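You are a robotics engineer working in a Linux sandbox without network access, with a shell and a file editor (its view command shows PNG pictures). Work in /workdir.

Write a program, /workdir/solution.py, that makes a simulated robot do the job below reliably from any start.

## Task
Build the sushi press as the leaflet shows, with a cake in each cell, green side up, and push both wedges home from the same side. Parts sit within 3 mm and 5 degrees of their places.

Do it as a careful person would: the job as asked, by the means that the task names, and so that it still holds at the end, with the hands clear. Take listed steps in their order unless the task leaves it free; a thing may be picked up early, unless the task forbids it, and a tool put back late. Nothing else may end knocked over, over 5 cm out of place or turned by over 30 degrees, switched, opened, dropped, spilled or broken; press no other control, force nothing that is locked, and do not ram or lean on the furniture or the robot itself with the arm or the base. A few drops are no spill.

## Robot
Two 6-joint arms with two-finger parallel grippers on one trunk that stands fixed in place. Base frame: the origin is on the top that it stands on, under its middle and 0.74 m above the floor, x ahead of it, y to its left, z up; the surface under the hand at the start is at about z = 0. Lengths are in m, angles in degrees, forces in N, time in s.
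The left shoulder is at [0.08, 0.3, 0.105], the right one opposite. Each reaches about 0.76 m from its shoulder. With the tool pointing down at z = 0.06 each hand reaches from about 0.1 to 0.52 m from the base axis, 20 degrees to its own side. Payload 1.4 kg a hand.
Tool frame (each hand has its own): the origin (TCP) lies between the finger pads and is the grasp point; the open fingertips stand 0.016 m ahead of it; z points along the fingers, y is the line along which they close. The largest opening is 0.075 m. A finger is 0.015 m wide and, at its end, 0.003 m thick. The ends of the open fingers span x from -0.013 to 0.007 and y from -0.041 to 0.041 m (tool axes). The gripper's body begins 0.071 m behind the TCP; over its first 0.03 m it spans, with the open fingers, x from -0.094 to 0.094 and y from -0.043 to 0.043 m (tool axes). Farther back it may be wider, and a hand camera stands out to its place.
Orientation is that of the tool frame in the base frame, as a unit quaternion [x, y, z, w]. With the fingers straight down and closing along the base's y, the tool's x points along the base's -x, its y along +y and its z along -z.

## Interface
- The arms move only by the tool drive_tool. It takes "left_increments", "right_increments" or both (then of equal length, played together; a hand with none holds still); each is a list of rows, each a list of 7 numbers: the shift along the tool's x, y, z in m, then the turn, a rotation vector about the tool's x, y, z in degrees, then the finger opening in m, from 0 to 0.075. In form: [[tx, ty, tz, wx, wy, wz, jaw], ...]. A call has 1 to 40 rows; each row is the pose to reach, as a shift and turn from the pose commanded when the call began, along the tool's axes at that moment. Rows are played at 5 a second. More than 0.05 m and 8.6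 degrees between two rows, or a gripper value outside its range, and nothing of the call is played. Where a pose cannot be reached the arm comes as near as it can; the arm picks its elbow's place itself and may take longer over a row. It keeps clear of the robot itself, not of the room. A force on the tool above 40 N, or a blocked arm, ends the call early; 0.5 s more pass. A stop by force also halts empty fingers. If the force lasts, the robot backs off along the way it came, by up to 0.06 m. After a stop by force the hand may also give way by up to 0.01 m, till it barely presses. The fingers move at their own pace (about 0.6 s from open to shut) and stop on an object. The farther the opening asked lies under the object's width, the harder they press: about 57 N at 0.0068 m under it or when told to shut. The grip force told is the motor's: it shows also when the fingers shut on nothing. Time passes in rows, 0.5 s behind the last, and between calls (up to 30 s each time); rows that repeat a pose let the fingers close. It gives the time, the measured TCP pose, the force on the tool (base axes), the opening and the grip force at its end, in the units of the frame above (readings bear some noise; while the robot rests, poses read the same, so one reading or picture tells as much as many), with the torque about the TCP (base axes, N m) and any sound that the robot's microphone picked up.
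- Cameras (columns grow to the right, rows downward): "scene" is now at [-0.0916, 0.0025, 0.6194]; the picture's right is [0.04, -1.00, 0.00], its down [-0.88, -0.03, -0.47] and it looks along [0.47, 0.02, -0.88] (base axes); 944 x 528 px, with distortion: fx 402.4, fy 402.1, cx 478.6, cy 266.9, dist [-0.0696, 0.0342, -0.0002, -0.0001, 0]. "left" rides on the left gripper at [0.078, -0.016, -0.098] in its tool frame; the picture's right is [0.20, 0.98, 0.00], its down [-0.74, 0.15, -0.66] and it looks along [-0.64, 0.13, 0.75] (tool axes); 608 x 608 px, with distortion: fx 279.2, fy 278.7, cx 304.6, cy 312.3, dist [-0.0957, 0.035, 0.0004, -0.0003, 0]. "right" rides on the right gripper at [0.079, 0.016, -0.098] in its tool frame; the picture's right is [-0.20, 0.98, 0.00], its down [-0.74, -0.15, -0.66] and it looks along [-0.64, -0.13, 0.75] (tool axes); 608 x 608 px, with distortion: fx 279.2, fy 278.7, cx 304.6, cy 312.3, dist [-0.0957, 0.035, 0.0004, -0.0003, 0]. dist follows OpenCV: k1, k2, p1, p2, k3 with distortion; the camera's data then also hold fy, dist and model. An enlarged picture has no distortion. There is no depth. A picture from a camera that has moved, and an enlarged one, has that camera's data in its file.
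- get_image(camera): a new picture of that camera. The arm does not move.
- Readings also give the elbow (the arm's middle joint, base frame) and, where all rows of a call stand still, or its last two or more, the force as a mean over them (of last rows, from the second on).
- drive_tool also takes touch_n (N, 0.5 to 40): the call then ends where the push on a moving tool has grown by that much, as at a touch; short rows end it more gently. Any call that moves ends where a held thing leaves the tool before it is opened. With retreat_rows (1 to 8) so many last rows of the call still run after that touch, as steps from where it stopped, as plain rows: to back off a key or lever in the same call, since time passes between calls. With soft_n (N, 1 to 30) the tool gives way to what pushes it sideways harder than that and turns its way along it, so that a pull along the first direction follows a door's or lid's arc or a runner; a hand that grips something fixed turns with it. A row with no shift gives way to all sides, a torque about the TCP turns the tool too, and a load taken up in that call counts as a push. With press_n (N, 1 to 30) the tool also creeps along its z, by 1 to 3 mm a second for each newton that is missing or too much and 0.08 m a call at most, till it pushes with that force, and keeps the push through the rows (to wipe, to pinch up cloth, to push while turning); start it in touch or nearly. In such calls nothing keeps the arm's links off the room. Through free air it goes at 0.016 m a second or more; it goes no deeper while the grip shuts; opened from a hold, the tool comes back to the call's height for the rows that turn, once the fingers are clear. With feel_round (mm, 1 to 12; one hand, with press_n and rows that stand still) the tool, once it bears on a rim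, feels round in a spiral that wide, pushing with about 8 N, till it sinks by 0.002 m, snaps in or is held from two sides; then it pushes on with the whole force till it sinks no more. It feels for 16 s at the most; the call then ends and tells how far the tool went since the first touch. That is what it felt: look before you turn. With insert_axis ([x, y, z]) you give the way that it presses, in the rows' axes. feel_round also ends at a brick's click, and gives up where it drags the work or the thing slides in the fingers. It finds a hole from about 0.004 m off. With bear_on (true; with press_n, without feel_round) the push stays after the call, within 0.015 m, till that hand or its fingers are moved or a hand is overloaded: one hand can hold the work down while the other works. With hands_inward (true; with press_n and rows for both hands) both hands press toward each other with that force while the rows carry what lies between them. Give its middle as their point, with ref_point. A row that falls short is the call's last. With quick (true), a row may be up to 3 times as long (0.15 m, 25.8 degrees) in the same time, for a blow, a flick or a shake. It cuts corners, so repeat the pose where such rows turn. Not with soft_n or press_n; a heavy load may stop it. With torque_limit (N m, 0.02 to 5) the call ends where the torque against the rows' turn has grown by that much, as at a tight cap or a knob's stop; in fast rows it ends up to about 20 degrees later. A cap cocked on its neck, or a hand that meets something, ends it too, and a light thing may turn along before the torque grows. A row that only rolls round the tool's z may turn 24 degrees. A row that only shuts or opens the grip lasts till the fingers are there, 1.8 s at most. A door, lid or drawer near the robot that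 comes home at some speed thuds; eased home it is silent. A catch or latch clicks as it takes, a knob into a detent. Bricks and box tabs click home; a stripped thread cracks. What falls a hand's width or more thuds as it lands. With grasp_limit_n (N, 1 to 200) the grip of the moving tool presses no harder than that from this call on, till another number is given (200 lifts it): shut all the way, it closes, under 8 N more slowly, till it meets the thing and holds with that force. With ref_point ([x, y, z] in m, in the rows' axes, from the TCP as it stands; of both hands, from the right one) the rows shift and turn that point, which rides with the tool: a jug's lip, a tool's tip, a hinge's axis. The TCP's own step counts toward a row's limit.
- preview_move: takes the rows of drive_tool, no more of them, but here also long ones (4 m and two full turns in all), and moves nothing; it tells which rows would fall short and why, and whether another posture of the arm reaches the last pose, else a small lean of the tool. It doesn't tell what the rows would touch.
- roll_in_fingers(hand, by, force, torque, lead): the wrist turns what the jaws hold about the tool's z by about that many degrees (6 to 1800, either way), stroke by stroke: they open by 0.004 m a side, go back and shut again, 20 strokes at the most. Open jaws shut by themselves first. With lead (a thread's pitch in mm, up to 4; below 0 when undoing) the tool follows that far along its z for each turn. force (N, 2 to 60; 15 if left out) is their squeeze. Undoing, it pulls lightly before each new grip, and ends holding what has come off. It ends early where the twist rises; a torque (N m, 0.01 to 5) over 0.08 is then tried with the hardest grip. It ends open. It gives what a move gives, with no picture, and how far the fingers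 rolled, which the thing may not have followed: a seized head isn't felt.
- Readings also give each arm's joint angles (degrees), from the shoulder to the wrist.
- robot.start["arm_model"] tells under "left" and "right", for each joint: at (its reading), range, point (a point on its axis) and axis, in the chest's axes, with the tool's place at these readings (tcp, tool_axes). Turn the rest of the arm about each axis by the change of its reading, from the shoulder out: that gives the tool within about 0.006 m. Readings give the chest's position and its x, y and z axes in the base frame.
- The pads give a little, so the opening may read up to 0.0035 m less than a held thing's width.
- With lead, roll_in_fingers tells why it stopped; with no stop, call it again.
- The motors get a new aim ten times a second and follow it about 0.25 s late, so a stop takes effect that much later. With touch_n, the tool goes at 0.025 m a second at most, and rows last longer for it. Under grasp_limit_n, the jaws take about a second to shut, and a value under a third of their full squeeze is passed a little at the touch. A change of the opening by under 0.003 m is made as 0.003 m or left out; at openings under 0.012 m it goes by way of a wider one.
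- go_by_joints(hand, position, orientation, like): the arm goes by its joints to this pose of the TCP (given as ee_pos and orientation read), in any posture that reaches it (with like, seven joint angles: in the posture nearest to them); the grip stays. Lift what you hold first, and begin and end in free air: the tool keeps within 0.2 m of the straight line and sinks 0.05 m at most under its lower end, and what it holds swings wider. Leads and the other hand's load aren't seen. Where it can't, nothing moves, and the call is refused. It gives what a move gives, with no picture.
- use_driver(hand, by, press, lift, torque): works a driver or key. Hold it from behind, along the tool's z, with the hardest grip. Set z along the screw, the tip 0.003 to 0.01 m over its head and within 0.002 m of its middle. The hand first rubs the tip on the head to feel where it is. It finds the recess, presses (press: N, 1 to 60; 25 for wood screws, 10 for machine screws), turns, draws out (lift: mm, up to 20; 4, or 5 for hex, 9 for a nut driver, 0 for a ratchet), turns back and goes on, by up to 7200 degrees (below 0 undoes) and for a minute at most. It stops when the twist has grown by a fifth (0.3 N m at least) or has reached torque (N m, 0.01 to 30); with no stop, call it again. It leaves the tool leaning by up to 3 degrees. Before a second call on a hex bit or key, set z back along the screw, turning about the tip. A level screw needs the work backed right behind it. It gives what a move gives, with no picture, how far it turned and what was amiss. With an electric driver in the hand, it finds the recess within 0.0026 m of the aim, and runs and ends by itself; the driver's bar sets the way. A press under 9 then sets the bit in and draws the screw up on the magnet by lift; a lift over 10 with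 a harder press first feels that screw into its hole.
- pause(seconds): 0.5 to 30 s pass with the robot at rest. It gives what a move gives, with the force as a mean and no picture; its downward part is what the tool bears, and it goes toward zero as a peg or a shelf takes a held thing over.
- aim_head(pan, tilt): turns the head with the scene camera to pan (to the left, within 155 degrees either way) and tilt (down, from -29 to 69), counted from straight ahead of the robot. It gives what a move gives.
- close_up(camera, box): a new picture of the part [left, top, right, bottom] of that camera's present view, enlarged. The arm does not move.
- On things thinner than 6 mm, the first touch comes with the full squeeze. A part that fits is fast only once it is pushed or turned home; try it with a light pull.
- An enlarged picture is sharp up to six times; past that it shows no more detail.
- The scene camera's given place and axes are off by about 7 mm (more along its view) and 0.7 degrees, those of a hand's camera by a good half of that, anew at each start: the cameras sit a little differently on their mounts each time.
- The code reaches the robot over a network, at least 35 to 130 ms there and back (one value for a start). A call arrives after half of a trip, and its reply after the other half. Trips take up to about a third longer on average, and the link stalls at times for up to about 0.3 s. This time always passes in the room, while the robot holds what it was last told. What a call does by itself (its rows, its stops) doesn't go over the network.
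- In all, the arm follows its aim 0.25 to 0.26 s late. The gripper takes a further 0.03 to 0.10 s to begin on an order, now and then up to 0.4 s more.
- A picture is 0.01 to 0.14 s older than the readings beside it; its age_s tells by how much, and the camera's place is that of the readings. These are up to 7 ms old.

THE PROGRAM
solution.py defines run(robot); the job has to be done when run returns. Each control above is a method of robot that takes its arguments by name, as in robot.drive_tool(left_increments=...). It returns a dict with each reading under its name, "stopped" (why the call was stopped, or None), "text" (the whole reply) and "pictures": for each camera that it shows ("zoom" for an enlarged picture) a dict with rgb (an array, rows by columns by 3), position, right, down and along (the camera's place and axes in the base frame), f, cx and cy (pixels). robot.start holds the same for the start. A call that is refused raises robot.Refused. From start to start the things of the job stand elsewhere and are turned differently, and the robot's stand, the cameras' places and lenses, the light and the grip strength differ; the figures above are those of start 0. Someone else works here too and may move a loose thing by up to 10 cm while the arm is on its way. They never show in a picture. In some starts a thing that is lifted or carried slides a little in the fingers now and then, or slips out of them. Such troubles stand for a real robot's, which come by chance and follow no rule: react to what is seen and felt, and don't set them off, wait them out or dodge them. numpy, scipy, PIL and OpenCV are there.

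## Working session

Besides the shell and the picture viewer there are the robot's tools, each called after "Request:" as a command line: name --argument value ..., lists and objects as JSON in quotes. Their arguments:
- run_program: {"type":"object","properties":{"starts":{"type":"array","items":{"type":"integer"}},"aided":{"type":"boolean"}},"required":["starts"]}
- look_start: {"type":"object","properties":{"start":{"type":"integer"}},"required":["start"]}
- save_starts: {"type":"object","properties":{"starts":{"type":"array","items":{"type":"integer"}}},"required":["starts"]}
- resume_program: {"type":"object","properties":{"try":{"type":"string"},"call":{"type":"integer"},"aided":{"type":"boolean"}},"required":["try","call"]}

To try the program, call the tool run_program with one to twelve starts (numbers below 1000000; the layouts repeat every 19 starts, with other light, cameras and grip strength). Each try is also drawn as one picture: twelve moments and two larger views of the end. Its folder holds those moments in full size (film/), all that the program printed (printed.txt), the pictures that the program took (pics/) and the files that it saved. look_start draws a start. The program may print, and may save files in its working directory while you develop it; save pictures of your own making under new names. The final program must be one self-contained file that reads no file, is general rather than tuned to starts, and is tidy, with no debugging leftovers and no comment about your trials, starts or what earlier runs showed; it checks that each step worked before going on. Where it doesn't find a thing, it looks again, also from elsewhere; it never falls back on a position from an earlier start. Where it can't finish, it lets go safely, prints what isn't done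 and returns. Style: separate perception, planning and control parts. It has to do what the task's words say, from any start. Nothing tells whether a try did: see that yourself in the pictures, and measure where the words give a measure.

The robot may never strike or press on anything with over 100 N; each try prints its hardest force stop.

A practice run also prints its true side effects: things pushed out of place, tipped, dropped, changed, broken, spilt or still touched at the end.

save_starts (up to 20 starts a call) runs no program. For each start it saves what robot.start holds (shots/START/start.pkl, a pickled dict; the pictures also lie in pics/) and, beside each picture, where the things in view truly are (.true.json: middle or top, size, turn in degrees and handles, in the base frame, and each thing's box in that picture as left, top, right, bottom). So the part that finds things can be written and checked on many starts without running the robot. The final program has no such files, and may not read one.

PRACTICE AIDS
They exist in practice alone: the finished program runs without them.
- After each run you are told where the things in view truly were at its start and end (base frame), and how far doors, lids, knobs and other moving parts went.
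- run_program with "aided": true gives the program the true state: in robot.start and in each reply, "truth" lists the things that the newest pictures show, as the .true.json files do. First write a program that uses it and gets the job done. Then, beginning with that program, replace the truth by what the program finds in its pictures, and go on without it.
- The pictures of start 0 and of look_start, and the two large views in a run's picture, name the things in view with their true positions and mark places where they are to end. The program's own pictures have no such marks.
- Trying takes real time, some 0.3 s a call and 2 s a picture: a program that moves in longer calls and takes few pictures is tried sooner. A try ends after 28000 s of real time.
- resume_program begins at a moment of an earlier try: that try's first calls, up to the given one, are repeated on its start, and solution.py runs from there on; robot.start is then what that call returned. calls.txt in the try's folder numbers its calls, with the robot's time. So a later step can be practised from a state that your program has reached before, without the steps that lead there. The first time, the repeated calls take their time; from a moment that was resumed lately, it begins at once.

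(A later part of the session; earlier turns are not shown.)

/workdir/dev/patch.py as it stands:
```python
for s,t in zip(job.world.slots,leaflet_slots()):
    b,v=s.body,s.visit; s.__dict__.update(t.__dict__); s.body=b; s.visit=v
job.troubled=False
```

```bash
cd /workdir && cat src/70_job.py
```

```text
# ======================================================================================
# Control: the job
# ======================================================================================
FOLDED = np.array([0, 0, 0, 70, 0, 0]) * DEG
GROPING = (0, 0, 2.5, -2.5, 5, -5)
MOVES_PER_SLOT, PUSHES = 30, 4


class Job:
    """Builds the press slot by slot, and looks after each step whether it worked."""

    def __init__(self, robot):
        self.rig, self.world = Rig(robot), World()
        self.arms = {side: Arm(self.rig, side) for side in SIDES}
        self.calibrations = {side: arm.calibration for side, arm in self.arms.items()}
        self.eyes, self.troubled = Eyes(self.rig, self.arms, self.world), False

    @contextlib.contextmanager
    def step(self, name):
        """A step that may go wrong, for whatever reason; the table is then looked over before the next one."""
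        try:
            yield
        except Exception as trouble:
            print(f'{name}: {trouble}.')
            self.troubled = True

    # ---------------------------------------------------------------- getting about
    def mover(self, arm):
        others = [node for other in self.arms.values() if other is not arm for node in other.nodes()]
        return arm.mover(Space(self.world.obstacles(without=arm.held) + others))

    def travel(self, arm, q):
        margins = (10 * MM, 5 * MM) if arm.calibrated else (24 * MM, 14 * MM)
        path = self.mover(arm).path(arm.q, q, margins)
        if path is None:
            raise Trouble(f'no free way for the {arm.side} arm')
        arm.follow(path)

    def park(self, arm):
        if travel(arm.q, PARKED[arm.side]) > 30 * MM:
            self.travel(arm, PARKED[arm.side])

    def use(self, side):
        """Gets the other arm out of the way and this one ready."""
        arm = self.arms[side]
        for other in self.arms.values():
            if other is not arm:
                self.park(other)
        if not arm.calibrated:
            self.calibrate(arm)
        return arm

    def calibrate(self, arm):
        """Looks at the press from postures that tell most about where the arm truly is."""
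        base, good = self.world.base, 0
        arm.set_jaw(WIDEST)
        postures = self.mover(arm).viewpoints(base.T[:3, 3] + 0.04 * Z, (0.2, 0.32), [], 60)
        for _ in range(min(10, len(postures))):
            gains = [np.linalg.slogdet(arm.calibration.expected_camera(q)[1])[1] - 2 * travel(arm.q, q) for q in postures]
            self.travel(arm, postures.pop(int(np.argmax(gains))))
            if self.eyes.check_press():
                arm.calibration.doubt(1.0 * bool(good))
                raise Trouble('the press has been moved')
            view = self.eyes.hand_view(arm, base.corners() if good > 1 else None, 10 * MM)
            good += self.eyes.fit_press(arm, [view])
            if good == 5:
                arm.calibrated = True
                return
        arm.calibration.doubt(1.0 * bool(good))
        raise Trouble(f'the {arm.side} camera does not make out the press')

    # ---------------------------------------------------------------- finding things
    def prepare(self):
        """Takes the arms out of the scene camera's way and finds the things on the table."""
        for arm in self.arms.values():
            arm.follow([arm.q, FOLDED, PARKED[arm.side]])
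        pan = self.rig.readings['head pan, tilt'][0]
        for change in (0, 15, -15, 35, -35):
            self.eyes.aim_head(pan + change)
            wide = self.eyes.find_base()
            if wide:
                with self.step('Looking for the parts'):
                    self.sweep(self.eyes.survey(wide))
                return
        raise Trouble('the base of the press is not to be seen')

    def sweep(self, wide, needed=None):
        """Searches with the hands' cameras for missing parts where the scene camera could not see; for a needed kind, everywhere."""
        grid = np.stack(np.meshgrid(*[np.arange(*span, 0.02) for span in self.world.zone()], [0.02], indexing='ij'), -1)[:, :, 0]
        spots = grid.reshape(-1, 3)
        weights = np.where(wide.inside(wide.project(spots), 10) & wide.unhidden(spots, self.world.bodies), 1.0, 8.0)
        weights[(spots[:, 0] < 0.04) | ~in_sight(spots.mean(0) + 100 * Z, spots, self.world.obstacles()[1:], 0.0)] = 0.0
        if self.world.lost_at is not None:
            weights *= 1 + 30 * (np.linalg.norm((spots - self.world.lost_at)[:, :2], axis=1) < 0.06)
        for _ in range(14):
            urgent = needed and self.lacks(needed)
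            if not self.world.missing(RESTS) or self.holder() or not (urgent or (weights > 1).sum() > 12):
                return
            target = spots[(ndimage.gaussian_filter(weights.reshape(grid.shape[:2]), 3).ravel() * (weights > 0)).argmax()]
            weights[np.linalg.norm(spots - target, axis=1) < 0.05] = 0.0
            arm = self.use('left' if target[1] > 0 else 'right')
            if self.turn_camera_to(arm, target):
                view = self.eyes.search_missing(arm)
                near = np.linalg.norm(spots - arm.camera.T[:3, 3], axis=1) < 0.42
                weights[near & view.inside(view.project(spots), 50) & view.unhidden(spots, self.world.bodies)] = 0.0

    def lacks(self, kind):
        """Whether no part of that kind is known to lie about, or one of them has been lost."""
        lost = self.world.lost_at is not None and self.world.missing([kind])
        return bool(lost) or not any(body.kind == kind for body in self.world.loose())

    def turn_camera_to(self, arm, target, without=None):
        """Takes the hand to a new place from which its camera sees a point; False if there is none."""
        self.back_off(arm)
        arm.set_jaw(WIDEST)
        postures = self.mover(arm).viewpoints(target, (0.17, 0.3), self.world.obstacles(without)[1:], 12)
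        postures = [q for q in postures if travel(arm.q, q) > 60 * MM]
        if postures:
            self.travel(arm, min(postures, key=lambda q: travel(arm.q, q)))
        return bool(postures)

    # ---------------------------------------------------------------- taking a part
    def pick(self, slot):
        choice = choose_part(self.world, self.calibrations, slot)
        if choice is None:
            for body in self.world.loose():
                if body.kind == slot.kind:
                    self.look_again(body)
            raise Trouble(f'no {slot.kind} can be taken')
        router, visit = choice
        arm, body = self.use(visit.side), router.body
        self.hover(arm, visit.T, visit)
        if not self.eyes.fit_loose(arm, body):
            self.eyes.find_again(arm, body)
            return
        if body.kind != slot.kind:
            return
        if body.kind != 'long wall' and slot is self.world.next_slot() and slot.has_taken(self.world.base, body):
            self.world.seat(slot, body)
            slot.visit = visit
            return
        planned, visit = visit, router.take(arm.side, visit.grip, body.T)
        if visit is None or np.greater(distance(visit.T, planned.T), (9 * MM, 12 * DEG)).any():
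            return
        self.grasp(arm, body, visit)

    def look_again(self, body):
        """Looks for a part from close by; forgets it if it isn't there."""
        arm = self.use('left' if body.middle()[1] > 0 else 'right')
        self.turn_camera_to(arm, body.middle(), body)
        self.eyes.find_again(arm, body)

    def back_off(self, arm):
        way = self.mover(arm).way_out(arm.q, 20 * MM)
        if way:
            arm.follow(way)

    def close_on(self, arm, body, visit):
        """Brings the open fingers round a part and shuts them. The grip counts as a failed one till it has proved good."""
        grip = visit.grip
        arm.jaw = visit.jaw
        body.failed_grips += (grip.T,)
        arm.slide(moved(visit.T, visit.away))
        arm.feel_to(moved(visit.T, 4 * MM * unit(visit.away)), LIGHT_TOUCH)
        if arm.feel_to(visit.T, LIGHT_TOUCH) > 3 * MM:
            arm.slide(moved(visit.T, visit.away))
            raise Trouble(f'the fingers met something on their way to the {body.kind}')
        if body.kind == 'cake':
            arm.shut_softly(grip.width)
        else:
            arm.set_jaw(0.0, grasp_limit_n=SQUEEZE)
        if not least_width(body.kind, grip.width) < arm.width() < grip.width + 3 * MM:
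            if body.kind in CROSS_WALLS and grip.width < 12 * MM and 4 * MM < arm.width() < 11 * MM:
                body.thickness += np.sign(arm.width() - grip.width)
                self.world.sort_cross_walls()
            arm.set_jaw(max(visit.jaw, min(arm.width() + 6 * MM, WIDEST)))
            arm.slide(moved(visit.T, visit.away))
            raise Trouble(f'the fingers did not close on the {body.kind} as they should')

    def grasp(self, arm, body, visit):
        self.close_on(arm, body, visit)
        arm.take_hold(body, visit.grip)
        height = body.middle()[2]
        arm.slide(moved(arm.tool(), FIRST_LIFT * Z))
        seen = self.eyes.fit_held(arm, self.eyes.hand_view(arm, body.corners(), 10 * MM), first=True)
        if body.middle()[2] < height + FIRST_LIFT / 2:
            self.release(arm, visit)
            raise Trouble(f'the {body.kind} did not come up with the fingers')
        body.failed_grips = body.failed_grips[:-1]
        if seen and body.kind != 'cake' and visit.grip.flush:
            self.eyes.learn_from_grip(arm, visit.grip)

    # ---------------------------------------------------------------- putting it down
    def put(self, arm, slot):
        self.check_walls()
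        router = Router(self.world, self.calibrations, arm.held, slot)
        visit = router.next_visit(arm.side, arm.grip())
        if visit is None:
            raise Trouble(f'no place for the {arm.held.kind} as it is held')
        if visit.taker:
            self.hand_over(arm, visit)
        elif visit.drop is None:
            self.set_down(arm, visit)
        else:
            self.insert(arm, slot, router, visit)

    def check_walls(self):
        """Checks the press and its long walls, which fall over easily; True if the press has been moved."""
        has_moved = self.eyes.check_press()
        if self.eyes.toppled_walls():
            raise Trouble('a long wall does not show in its groove')
        return has_moved

    def carry_to(self, arm, part):
        """Carries the held part to a pose; False if a look before the last stretch shows that it has slid in the fingers."""
        planned = part @ arm.grip().T
        way = self.mover(arm).way_out(arm.calibration.joints(planned), 10 * MM)
        if way and len(way) > 1:
            self.travel(arm, way[-1])
            self.look_at_held(arm)
            if np.greater(distance(part @ arm.grip().T, planned), (5 * MM, 4 * DEG)).any():
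                return False
        self.travel(arm, arm.calibration.joints(part @ arm.grip().T))
        return True

    def look_at_held(self, arm, *points):
        """Fits the held part anew and gives the hand's view, which also shows the points."""
        view = self.eyes.hand_view(arm, np.vstack([arm.held.corners(), *points]), 15 * MM)
        self.eyes.fit_held(arm, view)
        return view

    def release(self, arm, visit):
        arm.part_with()
        self.withdraw(arm, visit)

    def withdraw(self, arm, visit):
        arm.set_jaw(visit.jaw)
        if arm.slide(moved(arm.tool(), visit.away)):
            raise Trouble('the opened hand is caught')

    def set_down(self, arm, visit):
        body = arm.held
        if not self.carry_to(arm, moved(visit.part, 15 * MM * Z)):
            return
        arm.feel_to(moved(visit.part, -3 * MM * Z) @ arm.grip().T, LIGHT_TOUCH)
        self.release(arm, visit)
        body.T = self.world.ground().resting_prior(body, 1, 1).mean
        body.rested += (body.T,)

    def hand_over(self, giver, visit):
        body, take, taker = giver.held, visit.taker, self.arms[visit.taker.side]
        if not taker.calibrated:
            self.use(taker.side)
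        self.use(giver.side)
        if not self.carry_to(giver, visit.part):
            return
        self.look_at_held(giver)
        if np.greater(distance(giver.grip().T, visit.grip.T), (3 * MM, 4 * DEG)).any():
            return
        self.hover(taker, body.T @ take.grip.T, take)
        self.eyes.fit_offered(taker, giver)
        self.close_on(taker, body, Visit(take.side, take.grip, body.T, take.jaw, take.away, take.cost))
        taker.take_hold(giver.part_with(), take.grip)
        body.failed_grips = body.failed_grips[:-1]
        self.withdraw(giver, visit)
        self.park(giver)
        self.eyes.fit_held(taker, self.eyes.hand_view(taker, body.corners(), 10 * MM), first=True)

    def insert(self, arm, slot, router, visit):
        body, base, slot.visit = arm.held, self.world.base, visit
        home = inverse(base.T) @ moved(visit.part, -visit.drop * router.way)

        def part_at(out):
            return base.T @ moved(home, out * slot.way)
        if not self.carry_to(arm, part_at(slot.clear)):
            return
        self.align(arm, part_at(slot.clear), part_at(0))
        visit = router.seat(arm.side, arm.grip(), part_at(0))
        if visit is None or visit.cost > slot.visit.cost + 2.5:
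            return
        mouth = slot.entry + 5 * MM
        if slot.clear > mouth + 10 * MM:
            arm.feel_to(part_at(mouth) @ arm.grip().T, LIGHT_TOUCH)
            self.align(arm, part_at(mouth), part_at(0))
        for attempt, aside in enumerate(GROPING[:1] if body.kind == 'cake' else GROPING):
            aside = aside * (0.6 if body.kind == 'wedge' else 1) * MM * unit(np.cross(arm.tool()[:3, 1], router.way))
            if attempt:
                arm.slide(part_at(mouth) @ arm.grip().T)
                if self.check_walls():
                    break
                self.align(arm, moved(part_at(mouth), aside), part_at(0))
            if self.enter(arm, slot, part_at, visit.drop, aside):
                self.release(arm, visit)
                self.world.seat(slot, body)
                slot.visit = visit
                self.confirm(arm, slot)
                return
            print(f'The {slot.name} stuck short of its place.')
        arm.slide(moved(arm.tool(), (part_at(slot.clear) - body.T)[:3, 3]))

    def enter(self, arm, slot, part_at, drop, aside):
        """Moves the held part from the mouth of its slot to where it is let go; False if it missed.

        A part that jams well inside is let go there: drawn back, it could lift its neighbours.
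        """
        if slot.kind == 'wedge':
            return self.thread(arm, moved(part_at(slot.entry - 8 * MM), aside), part_at(drop))
        begun = moved(part_at(slot.entry - 4.5 * MM), aside)
        if slot.kind == 'cake':
            return self.ease_down(arm, begun) and self.ease_down(arm, part_at(drop))
        if slot.kind in CROSS_WALLS and not self.ease_down(arm, begun):
            return False
        return self.lower(arm, moved(part_at(drop), aside), not drop) or arm.held.T[2, 3] < begun[2, 3] - 2.5 * MM

    def lower(self, arm, part, to_rest):
        """Lowers the held part to a pose, and a little beyond if it is to come to rest there; False if it sticks."""
        beyond = 1.5 * MM * to_rest
        force = LIGHT_TOUCH if arm.held.kind in ('cake', 'lid') else FIRM_TOUCH
        arm.feel_to(moved(part, -beyond * Z) @ arm.grip().T, force)
        return arm.held.T[2, 3] - part[2, 3] < 2.5 * MM

    def thread(self, arm, begun, home):
        """Puts a wedge's tip into its post and slides it on along the bar; False if the tip missed.

        The light press yields to a miss unfelt, so this is told from a picture.
        """
        arm.feel_to(begun @ arm.grip().T, LIGHT_TOUCH)
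        view = self.look_at_held(arm, apply(home, arm.held.shape.corners))
        reckoned = arm.held.T[2, 3]
        if not self.eyes.fit_pushed_press(arm, view) or (inverse(arm.held.T) @ begun)[1, 3] > 4.5 * MM:
            return False
        on_bar = home[2, 3] - 0.3 * MM - np.clip(arm.held.T[2, 3] - reckoned, -1 * MM, 2 * MM)
        for part in (begun, home):
            arm.feel_to(moved(part, (on_bar - part[2, 3]) * Z) @ arm.grip().T, LIGHT_TOUCH)
        return True

    def ease_down(self, arm, part):
        """Lowers the held part a short way; False if it met something. It then turns in the grip, mostly unfelt."""
        reached, before = self.lower(arm, part, False), arm.held.corners()
        self.look_at_held(arm)
        return reached and np.linalg.norm(arm.held.corners() - before, axis=1).max() < (3.5 if arm.held.kind == 'cake' else 2.5) * MM

    def align(self, arm, part, home):
        """Brings the held part to a pose by the press, as the hand's camera sees them both."""
        corners = arm.held.shape.corners
        for _ in range(4):
            view = self.look_at_held(arm, apply(home, corners))
            if not self.eyes.fit_press(arm, [view]) and not self.eyes.fit_press(arm, [self.eyes.hand_view(arm)]):
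                arm.calibration.doubt(0.15)
                raise Trouble('the press does not show where it should')
            if arm.held.kind == 'bar':
                self.eyes.fit_bar_ends(arm.held)
                arm.held_at = arm.held.local
            error = np.linalg.norm(arm.held.corners() - apply(part, corners), axis=1).max()
            if error > 0.6 * MM and 1.5 * MM < arm.feel_to(part @ arm.grip().T, FIRM_TOUCH) < 4 * MM:
                arm.feel_to(part @ arm.grip().T, FIRM_TOUCH)
            if error < 2.5 * MM:
                return

    def inspect(self, arm, slot, from_here):
        """Fits a part that was let go in its slot, if need be also from elsewhere; False if it doesn't show."""
        body, seen = slot.body, False
        for attempt in range(not from_here, 3):
            if attempt and not self.turn_camera_to(arm, slot.top(self.world.base), body):
                break
            self.world.seat(slot, body)
            seen = self.eyes.fit_seated(arm, slot, slot.visit.drop or 0.0)
            if seen and (attempt or slot.has_taken(self.world.base, body)):
                break
        return seen

    def confirm(self, arm, slot, from_here=True):
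        """Looks whether the part has gone into its place; if not, it counts as loose again."""
        body, seen = slot.body, self.inspect(arm, slot, from_here)
        if seen and slot.has_taken(self.world.base, body):
            if body.kind != 'wedge':
                self.world.seat(slot, body)
            return True
        print(f'The {slot.name} does not sit in its place.')
        self.world.unseat(slot)
        if not seen:
            self.world.forget(body)
        return False

    # ---------------------------------------------------------------- the wedges
    def drive_home(self, slot):
        """Looks at a wedge in its post and pushes it to its depth; True if it was there already."""
        base, further, visit = self.world.base, 0.0, wedge_squeeze(self.world, self.calibrations, slot)
        arm = self.use(visit.side)
        self.hover(arm, visit.T, visit)
        for push in range(PUSHES):
            if not self.confirm(arm, slot):
                return False
            if slot.holds(base, slot.body):
                return push == 0
            depth = slot.offset(base, slot.body)[0][1]
            further -= np.clip(depth / 2, -1 * MM, 1 * MM) * bool(push)
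            if not -19 * MM < depth < PLAY['wedge'][0][1] * MM:
                self.reset_wedge(self.use(slot.visit.side), slot)
            visit = wedge_squeeze(self.world, self.calibrations, slot, further)
            arm = self.use(visit.side)
            self.squeeze_in(arm, slot, visit)
        self.confirm(arm, slot)
        return False

    def squeeze_in(self, arm, slot, visit):
        behind = np.clip(slot.offset(self.world.base, slot.body)[0][1] + 9 * MM, -11 * MM, 0) * visit.part[:3, 1]
        self.hover(arm, moved(visit.T, behind), visit)
        self.eyes.fit_press(arm, [self.eyes.hand_view(arm, slot.body.corners(), 60 * MM)], without=slot.body)
        if arm.feel_to(moved(visit.T, behind), LIGHT_TOUCH) < 4 * MM:
            arm.slide(visit.T)
            for jaw in visit.grip.width + np.array([12, 8, 4, 0]) * MM:
                arm.set_jaw(jaw, grasp_limit_n=GENTLE_SQUEEZE)
            arm.set_jaw(visit.jaw)
        arm.slide(moved(arm.tool(), visit.away))
        self.eyes.check_press()

    def reset_wedge(self, arm, slot):
        """Takes a wedge that is too deep or too far out by the head again, and leaves it just short of its place."""
        base, body, visit = self.world.base, slot.body, slot.visit
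        grip, depth = shift(y=-3 * MM) @ visit.grip.T, slot.offset(base, body)[0][1]
        self.hover(arm, body.T @ grip, visit)
        arm.feel_to(body.T @ grip, LIGHT_TOUCH)
        arm.set_jaw(0.0, grasp_limit_n=GENTLE_SQUEEZE)
        if abs(arm.width() - visit.grip.width) < 2 * MM:
            for along in (depth, -slot.drops[0]):
                body.T = slot.poses(base)[0] @ shift(y=along)
                arm.feel_to(body.T @ grip, LIGHT_TOUCH)
        arm.set_jaw(visit.jaw)
        arm.slide(moved(arm.tool(), visit.away))

    def hover(self, arm, T, visit):
        """Brings the hand, opened as for the visit, to where it would set out for a pose."""
        if abs(arm.jaw - visit.jaw) > 1 * MM:
            self.back_off(arm)
            arm.set_jaw(visit.jaw)
        if distance(arm.tool(), moved(T, visit.away))[0] > 20 * MM or distance(arm.tool(), T)[1] > 10 * DEG:
            self.travel(arm, arm.calibration.joints(moved(T, visit.away)))
        else:
            arm.slide(moved(T, visit.away))

    # ---------------------------------------------------------------- the whole
    def holder(self):
        return next((arm for arm in self.arms.values() if arm.held), None)

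    def recover(self):
        """Finds out anew where things are after something went wrong."""
        for arm in self.arms.values():
            if arm.has_lost_hold():
                body = arm.part_with()
                self.back_off(arm)
                arm.set_jaw(WIDEST)
                self.eyes.find_again(arm, body)
        for arm in self.arms.values():
            self.park(arm)
        wide, slot = self.eyes.survey(), self.world.next_slot()
        if self.holder() or self.reclaim(slot):
            return
        self.sweep(wide, slot.kind)
        if self.lacks(slot.kind):
            raise Trouble(f'a {slot.kind} is not to be found')

    def reclaim(self, slot):
        """Looks whether a part that was lost or doubted at its slot lies in it after all."""
        world = self.world
        there = [body for body in world.loose() if body.kind == slot.kind and slot.is_near(world.base, body.middle(), 15 * MM)]
        fallen = world.missing([slot.kind]) and world.lost_at is not None and slot.is_near(world.base, world.lost_at, 0.1)
        if not slot.visit or not (there or fallen):
            return False
        arm = self.use(slot.visit.side)
        if not there:
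            there = [Body(slot.kind, slot.poses(world.base)[0])]
            world.bodies += there
        world.seat(slot, there[0])
        return self.confirm(arm, slot, from_here=False)

    def advance(self, slot):
        """Makes one move toward filling a slot. What lies on the press out of its turn is taken off first."""
        world, arm = self.world, self.holder()
        if arm and arm.held.kind == slot.kind:
            self.put(arm, slot)
        elif arm:
            self.unload(arm)
        else:
            strays = [body for body in world.loose() if body.kind != slot.kind and world.on_press(body)]
            self.pick(world.next_slot(max(strays, key=lambda body: body.middle()[2]).kind) if strays else slot)

    def fill(self):
        """Works on the first empty slot till none is left; False if one of them takes too many moves."""
        world = self.world
        while slot := world.next_slot():
            slot.moves += 1
            if slot.moves > MOVES_PER_SLOT:
                return False
            with self.step(f'The {slot.name}'):
                if self.troubled or (not self.holder() and self.lacks(slot.kind)):
                    self.recover()
                self.troubled = False
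                if world.next_slot() is slot:
                    self.advance(slot)
            if slot.body:
                world.lost_at = None
        return True

    def build(self):
        """Fills the slots in their order. Work on one wedge can loosen the other, so they are seen to in turn."""
        self.prepare()
        wedges = [slot for slot in self.world.slots if slot.kind == 'wedge']
        for round_ in range(1, 2 * PUSHES):
            if not self.fill():
                return
            with self.step('Pushing a wedge home'):
                if self.drive_home(wedges[round_ % 2]) and round_ > 1 and not self.world.unfinished():
                    return

    def unload(self, arm):
        """Lays the held part on the table or, if no place is found there, on whatever is under it."""
        slot = next(slot for slot in self.world.slots if slot.kind == arm.held.kind)
        router = Router(self.world, self.calibrations, arm.held, slot)
        visit = router.relay(arm.side, arm.grip())[1] or router.lay_aside(arm.side, arm.grip())
        if visit:
            self.set_down(arm, visit)
        else:
            arm.feel_to(moved(arm.tool(), -arm.held.corners()[:, 2].min() * Z), LIGHT_TOUCH)
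            arm.part_with()
            arm.set_jaw(min(arm.width() + 10 * MM, WIDEST))

    def leave(self):
        """Empties both hands and takes them clear."""
        for arm in sorted(self.arms.values(), key=lambda arm: arm.held is None):
            for _ in range(6):
                with self.step(f'Clearing the {arm.side} hand'):
                    if arm.has_lost_hold():
                        arm.part_with()
                    if not arm.held:
                        self.park(arm)
                        break
                    self.unload(arm)


def run(robot):
    job = Job(robot)
    with job.step('Giving up'):
        job.build()
    job.leave()
    undone = [slot.name for slot in job.world.unfinished()]
    print('Not in place: ' + ', '.join(undone) + '.' if undone else 'The press is built.')
```

```bash
cd /workdir && grep -n "!!\|PICK\|PUT" runs/056_start58/dev.txt | head -60 | cut -c1-220; cat dev/tail.py | head -150
```

```text
19: 188   16 #10 PICK far long wall left w10 tilt 0  jaw 28 g0.6 c0.0 drop None at [277.7 301.6  47.9] 
38: 267  120 #44 PUT left w10 tilt 0  jaw 20 g0.0 c1.4 drop 0.0 at [356.3   3.6  62.3]
41: 281  132 #49 PUT left w10 tilt 3  jaw 26 g0.0 c0.0 drop None at [126.2  10.3  52.1]
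47: 292  149 #60 PICK far long wall right w10 tilt 0  jaw 28 g1.8 c0.0 drop None at [152.1 -36.   40. ] 
66: 358  238 #99 PUT right w10 tilt 0  jaw 20 g0.0 c0.1 drop 0.0 at [355.7 -51.9  61.6]
75: 376  255 #112 PICK near long wall left w10 tilt 0  jaw 28 g0.6 c0.0 drop None at [219.9 304.2  48.1] 
84: 395  281 #127 PUT left w10 tilt 1  jaw 20 g0.0 c0.0 drop 0.0 at [290.2   4.   61.6]
101: 419  304 #141 !! The near long wall stuck short of its place.
116: 434  312 #151 !! The near long wall stuck short of its place.
131: 450  320 #161 !! The near long wall stuck short of its place.
146: 464  328 #171 !! The near long wall stuck short of its place.
169: 483  340 #185 !! The near long wall stuck short of its place.
190: 500  351 #198 !! The near long wall stuck short of its place.
192: 505  352 #201 PUT left w10 tilt 1  jaw 20 g0.0 c0.2 drop 0.0 at [290.8   2.5  63. ]
205: 518  363 #211 !! The near long wall stuck short of its place.
222: 531  372 #222 !! The near long wall stuck short of its place.
231: 537  378 #229 !! The near long wall stuck short of its place.
246: 548  386 #239 !! The near long wall stuck short of its place.
267: 566  397 #252 !! The near long wall stuck short of its place.
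294: 596  417 #273 !! The near long wall does not sit in its place.
295: 596  417 #273 PICK near long wall left w10 tilt 2  jaw 28 g0.6 c0.0 drop None at [290.8   9.7  64.6] 
304: 607  431 #285 PUT left w10 tilt 1  jaw 20 g0.0 c0.0 drop 0.0 at [290.2   2.9  61.4]
314: 632  443 #296 PICK left end wall left w10 tilt 15 cam-low jaw 28 g1.7 c0.0 drop None at [376.5 526.   33.9] 
323: 649  471 #311 PUT left w10 tilt 15 cam-low jaw 20 g0.0 c3.1 drop 0.008 at [369.6  90.6  69.6]
342: 678  495 #328 PICK right end wall left w10 tilt 24 cam-low jaw 28 g2.0 c0.0 drop None at [430.  362.7  52.9] 
351: 690  512 #341 PUT left w10 tilt 30 cam-low jaw 20 g0.0 c2.6 drop 0.004 at [271.5 -81.1  74.8]
370: 717  534 #359 PICK left divider left w6 tilt 15 cam-low jaw 24 g0.6 c0.0 drop None at [379.7 325.7  41.7] 
379: 731  553 #373 PUT left w6 tilt 15 cam-low jaw 16 g0.0 c0.1 drop 0.0 at [323.2  32.7  61.8]
400: 752  574 #390 PICK right divider left w6 tilt 15 cam-low jaw 24 g0.6 c0.0 drop None at [376.8 265.6  41.8] 
409: 770  590 #404 PUT left w6 tilt 15 cam-low jaw 16 g0.0 c0.1 drop 0.0 at [323.6 -23.2  62.4]
426: 796  609 #419 PICK middle cake right w45 tilt 15 cam-low jaw 63 g1.8 c0.2 drop None at [ 237.1 -379.9   37.6] 
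435: 822  642 #434 PUT right w45 tilt 15 cam-low jaw 55 g0.0 c1.4 drop 0.031 at [322.4   5.1  88.4]
449: 863  662 #448 PICK left cake right w50 tilt 15 cam-low jaw 68 g1.6 c0.0 drop None at [214.4  43.9  30. ] 
459: 884  689 #463 PUT right w50 tilt 14 cam-low jaw 60 g0.0 c1.5 drop 0.031 at [323.1  59.3  87.7]
478: 928  710 #480 PICK right cake right w45 tilt 0  jaw 63 g2.2 c0.0 drop None at [  87.2 -149.9   33. ] 
487: 950  731 #493 PUT right w45 tilt 0  jaw 49 g0.0 c1.9 drop 0.025 at [324.1 -50.9  85.8]
489: 952  736 #495 !! The right cake: the cake has slipped from the fingers.
510: 970  750 #505 PICK right cake right w45 tilt 0  jaw 63 g2.2 c0.0 drop None at [  83.8 -147.2   33.1] 
520: 995  778 #522 PUT right w45 tilt 0  jaw 49 g0.0 c1.7 drop 0.025 at [323.8 -50.9  85.6]
534:1031  796 #536 PICK lid right w16 tilt 15 cam-low jaw 42 g1.1 c0.0 drop None at [ 314.1 -230.2   53.3] 
543:1050  818 #549 PUT right w16 tilt 15 cam-low jaw 26 g0.0 c0.7 drop 0.0 at [323.    2.7 103. ]
554:1079  836 #562 PICK bar right w30 tilt 15 cam-low jaw 48 g1.1 c0.4 drop None at [ 183.1 -504.    21. ] 
564:1099  858 #576 PUT right w30 tilt 15 cam-low jaw 40 g0.0 c1.2 drop 0.0 at [323.  -16.4 116.2]
591:1172  894 #599 PICK left wedge left w14 tilt 30 cam-low jaw 32 g0.7 c0.3 drop None at [434.5 -87.7  21.9] 
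601:1199  935 #615 PUT left w14 tilt 30 cam-low jaw 24 g0.0 c0.4 drop 0.0035 at [294.5 126.9 131.6]
617:1223  957 #629 PICK right wedge right w14 tilt 2  jaw 32 g1.1 c0.3 drop None at [ 453.6 -326.8   28.7] 
619:1236  983 #639 PICK right wedge right w14 tilt 15 cam-low jaw 32 g0.7 c0.5 drop None at [ 445.8 -325.3   29.2] 
628:1249  996 #651 PUT right w14 tilt 15 cam-low jaw 24 g0.0 c0.1 drop 0.0035 at [ 288.7 -117.1  130.1]
674:1330 1119 #713 !! The press is built.
676:1331 1119 #714 !! JUDGE OK wedges 0.2 0.2 

# ---------------- dev harness ----------------
import pickle,time,traceback,sys,os
np.set_printoptions(precision=1,suppress=True,linewidth=200)
_log=open('dev.txt','w'); _t0=time.time(); _n=[0]; _job=[None]; _truth=[[]]; _pic=[0]
_NAMES={'sushi press base':'base','long mould wall':'long wall','thick end wall':'end wall','thin divider':'divider','knotweed sushi cake':'cake','pressing lid':'lid','cross bar':'bar','wedge':'wedge','sushi mould board':'mould board','sushi cake board':'cake board'}
def L(*a):
    print('%4.0f %4.0f #%d'%(time.time()-_t0,_job[0].rig.readings.get('time_s',0) if _job[0] else 0,_n[0]),*a,file=_log,flush=True)
def _tw(T): return to_twist(T)/np.r_[[MM]*3,[DEG]*3]
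_still={}
def _watch(truth):
    for t in truth:
        if t['name'] in _NAMES and 'board' not in t['name'] and 'base' not in t['name']: continue
        if 'bowl' in t['name']: continue
        c=np.array(t.get('centre',t.get('top',[0,0,0])),float); s=_still.setdefault(t['name'],[c,c])
        if np.linalg.norm(c-s[1])>3*MM: L('!! TRUE MOVE',t['name'],(c-s[1])/MM); s[1]=c
class _Robot:
    def __init__(s,r):
        s.r=r; s.start=r.start; s.Refused=r.Refused; s.f=None if os.environ.get('REPLAY') else open('calls.pkl','wb'); s.save('start',{},r.start); _truth[0]=r.start.get('truth',[])
    def save(s,name,kw,rep):
        if s.f is None: return
        rep=dict(rep); rep['pictures']={k:dict(p,rgb=cv2.imencode('.png',np.ascontiguousarray(p['rgb']),[cv2.IMWRITE_PNG_COMPRESSION,1])[1]) for k,p in (rep.get('pictures') or {}).items()}
        pickle.dump((name,kw,rep),s.f); s.f.flush()
    def __getattr__(s,name):
        def f(**kw):
            rep=getattr(s.r,name)(**kw); _n[0]+=1; s.save(name,kw,rep)
            if rep.get('truth'): _truth[0]=rep['truth']; _watch(rep['truth'])
            if name=='drive_tool':
                side='left' if 'left_increments' in kw else 'right'
                snd=[l for l in rep.get('text','').split('\n') if 'sound' in l.lower() or 'heard' in l.lower()]
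                if rep['stopped'] or snd or 'touch_n' in kw or 'short' in rep.get('text',''): L('      drive',side,len(kw[side+'_increments']),np.array(kw[side+'_increments'][-1][:3])/MM,{k:v for k,v in kw.items() if 'incr' not in k},'F',np.array(rep[side+'_contact_force']),'w %.1f'%(rep[side+'_gripper_width']/MM),(rep['stopped'] or '')[:70],snd or '','SHORT' if 'short' in rep.get('text','') else '')
            return rep
        return f
def _err(b):
    ts=[t for t in _truth[0] if _NAMES.get(t['name'])==b.kind]
    if not ts: return ''
    t=min(ts,key=lambda t:np.linalg.norm(b.middle()-t['centre']))
    return 'err %s yaw %.0f/%.0f tilt %.0f/%.0f'%((b.middle()-t['centre'])/MM,math.atan2(b.T[1,0],b.T[0,0])/DEG,t['yaw'],math.acos(min(1,b.T[2,2]))/DEG,t['tilt'])
def _true_off(slot,w):
    ts=[t for t in _truth[0] if _NAMES.get(t['name'])==slot.kind]; bs=[t for t in _truth[0] if t['name']=='sushi press base']
    if not ts or not bs: return ''
    c=np.array(bs[0]['centre'])*(1,1,0); B=max((pose(c)@turn(Z,bs[0]['yaw']*DEG+k) for k in (0,math.pi)),key=lambda T:T[0,1])
    o=min((apply(inverse(B),t['centre'])-apply(slot.local,SHAPES[slot.kind].centre) for t in ts),key=np.linalg.norm)
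    return 'TRUE %s'%(o/MM)
def _draw(views,bodies,tag):
    for view in views:
        im=np.ascontiguousarray((255*(view.rgb[...,::-1]/255)**.75).astype(np.uint8))
        for b in bodies:
            if not view.shows(b): continue
            t=Trace(view,b,_job[0].world.bodies,most=500)
            for u in view.project(apply(b.T,t.points)): cv2.circle(im,tuple(np.round(u*16).astype(int)),12,(255,0,0) if b.carrier is not view.camera else (0,0,255),-1,cv2.LINE_AA,4)
        cv2.putText(im,'%d %s'%(_n[0],tag),(4,16),0,.55,(0,255,255),2)
        os.makedirs('ov',exist_ok=True); _pic[0]+=1; cv2.imwrite('ov/%03d_%03d_%s.jpg'%(_n[0],_pic[0],tag),im)
def _wrap(cls,name,after=None,before=None):
    f=getattr(cls,name)
    def g(s,*a,**k):
        c=before(s,*a,**k) if before else None
        r=f(s,*a,**k)
        if after: after(s,r,c,*a,**k)
        return r
    setattr(cls,name,g)
_last=[None]; _views=[]
_locate=locate
def locate(*a,**k):
    r=_locate(*a,**k); _last[0]='%.2f/%d'%r[:2]; return r
_wrap(Eyes,'hand_view',lambda s,r,c,*a,**k:_views.append(r) or _views.__delitem__(slice(0,-5)))
_wrap(Eyes,'scene_view',lambda s,r,c,*a,**k:_views.append(r) or _views.__delitem__(slice(0,-5)))
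def _a(s,r,c,arm,views,without=None):
    L('    press',arm.side,r,_last[0],'cam moved',_tw(inverse(c)@arm.camera.T),'mount',arm.calibration.state[12:15]/MM,'sd',np.sqrt(np.diag(arm.calibration.covariance)[12:15])/MM)
    if without is None: _draw(views,s.world.bodies,'press')
_wrap(Eyes,'fit_press',_a,lambda s,arm,*a,**k:arm.camera.T)
def _a(s,r,c,arm,view,**k):
    P=inverse(arm.tool()@PAD); L('    held',r,_last[0],'moved',_tw(P@arm.held.T@inverse(P@c)),'w %.1f'%(arm.width()/MM),_err(arm.held))
    _draw([view],[arm.held],'held')
_wrap(Eyes,'fit_bar_ends',lambda s,r,c,b:(L('    ends',_last[0],(b.middle()-c)/MM,_err(b),'base',_err(s.world.base)),_draw(_views[-1:],[b],'ends')),lambda s,b:b.middle())
_wrap(Eyes,'fit_held',_a,lambda s,arm,view,**k:arm.held.T)
def _a(s,r,c,arm,body):
    L('    loose',body.kind,r,_last[0],'moved',_tw(inverse(c[0])@body.T),'cam',_tw(inverse(c[1])@arm.camera.T),_err(body)); _draw(_views[-1:],s.world.bodies,'loose')
_wrap(Eyes,'fit_loose',_a,lambda s,arm,body:(body.T,arm.camera.T))
def _a(s,r,c,arm,slot,fall):
    o,a=slot.offset(s.world.base,slot.body); L('    seated',r,_last[0],o/MM,_true_off(slot,s.world),'%.1f deg'%(a/DEG),_err(slot.body)); _draw(_views[-1:],s.world.bodies,'seated')
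_wrap(Eyes,'fit_seated',_a)
_wrap(Eyes,'fit_pushed_press',lambda s,r,c,arm,view:(L('    pushed',r,_last[0],'wedge by',(arm.held.middle()-c)/MM),_draw([view],s.world.bodies,'pushed')),lambda s,arm,view:arm.held.middle())
_wrap(Eyes,'check_press',lambda s,r,c,*a:L('    check moved' if r else '    check',r,_last[0],_tw(inverse(c)@s.world.base.T)),lambda s,*a:s.world.base.T)
def _a(s,r,c,*a):
    L('  survey: missing',s.world.missing(COUNTS),'cam',_tw(inverse(s.scene_prior.mean)@s.scene.T))
    for b in s.world.bodies: L('      %-11s q%.2f'%(b.kind,b.quality),b.middle()/MM,'tilt %.0f'%(math.acos(min(1,b.T[2,2]))/DEG),_err(b))
    _draw(_views[-5:],s.world.bodies,'survey')
_wrap(Eyes,'survey',_a)
_wrap(Eyes,'search_missing',lambda s,r,c,arm:(L('    sweep missing',s.world.missing(RESTS)),_draw([r],s.world.bodies,'sweep')))
_wrap(Eyes,'find_again',lambda s,r,c,arm,b:(L('    find again',b in s.world.bodies,b.middle()/MM,_err(b)),_draw(_views[-1:],s.world.bodies,'again')))
def _v(v): return v and '%s w%.0f tilt %.0f %s jaw %.0f g%.1f c%.1f drop %s at %s'%(v.side,v.grip.width/MM,math.acos(min(1,-v.T[2,2]))/DEG,'cam-low' if v.T[2,0]<-.1 else 'cam-high' if v.T[2,0]>.1 else '',v.jaw/MM,getattr(v.grip,'cost',0),v.cost,v.drop,v.T[:3,3]/MM)
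_choose=choose_part
def choose_part(w,c,slot):
    r=_choose(w,c,slot); L('PICK',slot.name,r and _v(r[1]),r and (r[1].grip.askew/DEG if r[1].grip.askew.any() else '')); return r
_wrap(Router,'next_visit',lambda s,r,c,*a:L('PUT',_v(r),*(('HANDOVER to',_v(r.taker)) if r and r.taker else ())))
_wrap(Eyes,'fit_offered',lambda s,r,c,t,g:(L('    offered',_last[0],'hand by',(t.tool()[:3,3]-c)/MM,_err(g.held)),_draw(_views[-1:],[g.held],'offered')),lambda s,t,g:t.tool()[:3,3])
_wrap(Arm,'feel_to',lambda s,r,c,T,f:L('    feel_to left %.1f'%(r/MM),(s.tool()[:3,3]-T[:3,3])/MM,'%.1f deg'%(distance(s.tool(),T)[1]/DEG)))
_wrap(Arm,'set_jaw',lambda s,r,c,jaw,**k:k and L('    shut',k,'w %.1f'%(s.width()/MM),'N',s.rig.readings[s.side+'_gripper_force']))
_wrap(Job,'__init__',lambda s,r,c,*a:_job.__setitem__(0,s))
import io
class _P(pickle.Pickler):
    def persistent_id(s,o):
        if isinstance(o,Shape): return next((k for k,v in SHAPES.items() if v is o),'cake')
        if isinstance(o,_Robot): return '@robot'
        if isinstance(o,type) and globals().get(o.__name__) is o: return '@'+o.__name__
        if isinstance(o,np.ndarray) and o.dtype==np.uint8 and o.ndim==3: return ('rgb',o.shape)
def _unsnap(data,robot):
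    class U(pickle.Unpickler):
        def persistent_load(s,k):
            return np.broadcast_to(np.uint8(0),k[1]) if isinstance(k,tuple) else robot if k=='@robot' else globals()[k[1:]] if k[0]=='@' else SHAPES[k]
    return U(io.BytesIO(data)).load()
def _snap(tag,*extra):
    b=io.BytesIO(); _P(b).dump((_job[0],extra,_truth[0]))
    with open('snaps.pkl','ab') as f: pickle.dump((_n[0],tag,b.getvalue()),f)
def _snaps(d):
    f=open(d+'/snaps.pkl','rb'); out=[]
    while True:
        try: out.append(pickle.load(f))
        except EOFError: return out
_SNAP=[True]
for _name in ('fit_loose','find_again','fit_seated','fit_held','fit_press'):
    _wrap(Eyes,_name,None,lambda s,arm,*a,_name=_name,**k:_SNAP[0] and _snap(_name,arm,*[x for x in a if not isinstance(x,(View,list))]))
for _name in ('pick','put'):
    _wrap(Job,_name,None,lambda s,*a,_name=_name:_SNAP[0] and _snap(_name,*a))
_print=print
def print(*a,**k):
    _print(*a,**k)
    if not k: L('!!',*a)
    if not k and sys.exc_info()[0] not in (None,Trouble): _print('UNEXPECTED',traceback.format_exc()[-900:]); L('!! UNEXPECTED',traceback.format_exc()[-900:])
_run=run; _Job=Job
def run(robot):
    global Job
    robot=_Robot(robot)
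    if robot.start['time_s']>0:
        d,n=open('/workdir/dev/resume.txt').read().split(); _n[0]=int(n)
        job,extra,_=_unsnap([x for x in _snaps(d) if x[0]==int(n)][-1][2],robot); _job[0]=job
        Job.__new__=lambda c,*a:job; Job.__init__=lambda s,r:None; Job.prepare=lambda s:None
        if os.path.exists('/workdir/dev/patch.py'): 
            g=dict(globals(),job=job,extra=extra); exec(open('/workdir/dev/patch.py').read(),g)
            if g.get('STOP'): return
    try: _run(robot)
    except Exception: print(traceback.format_exc()[-1500:])
    L('end')
    try: _judge(robot)
    except Exception: print(traceback.format_exc()[-600:])
def _judge(robot):
    if not _truth[0]: return
    robot.get_image(camera='scene'); w=_job[0].world; bad=[]; out=[]
    bs=[t for t in _truth[0] if t['name']=='sushi press base'][0]
```

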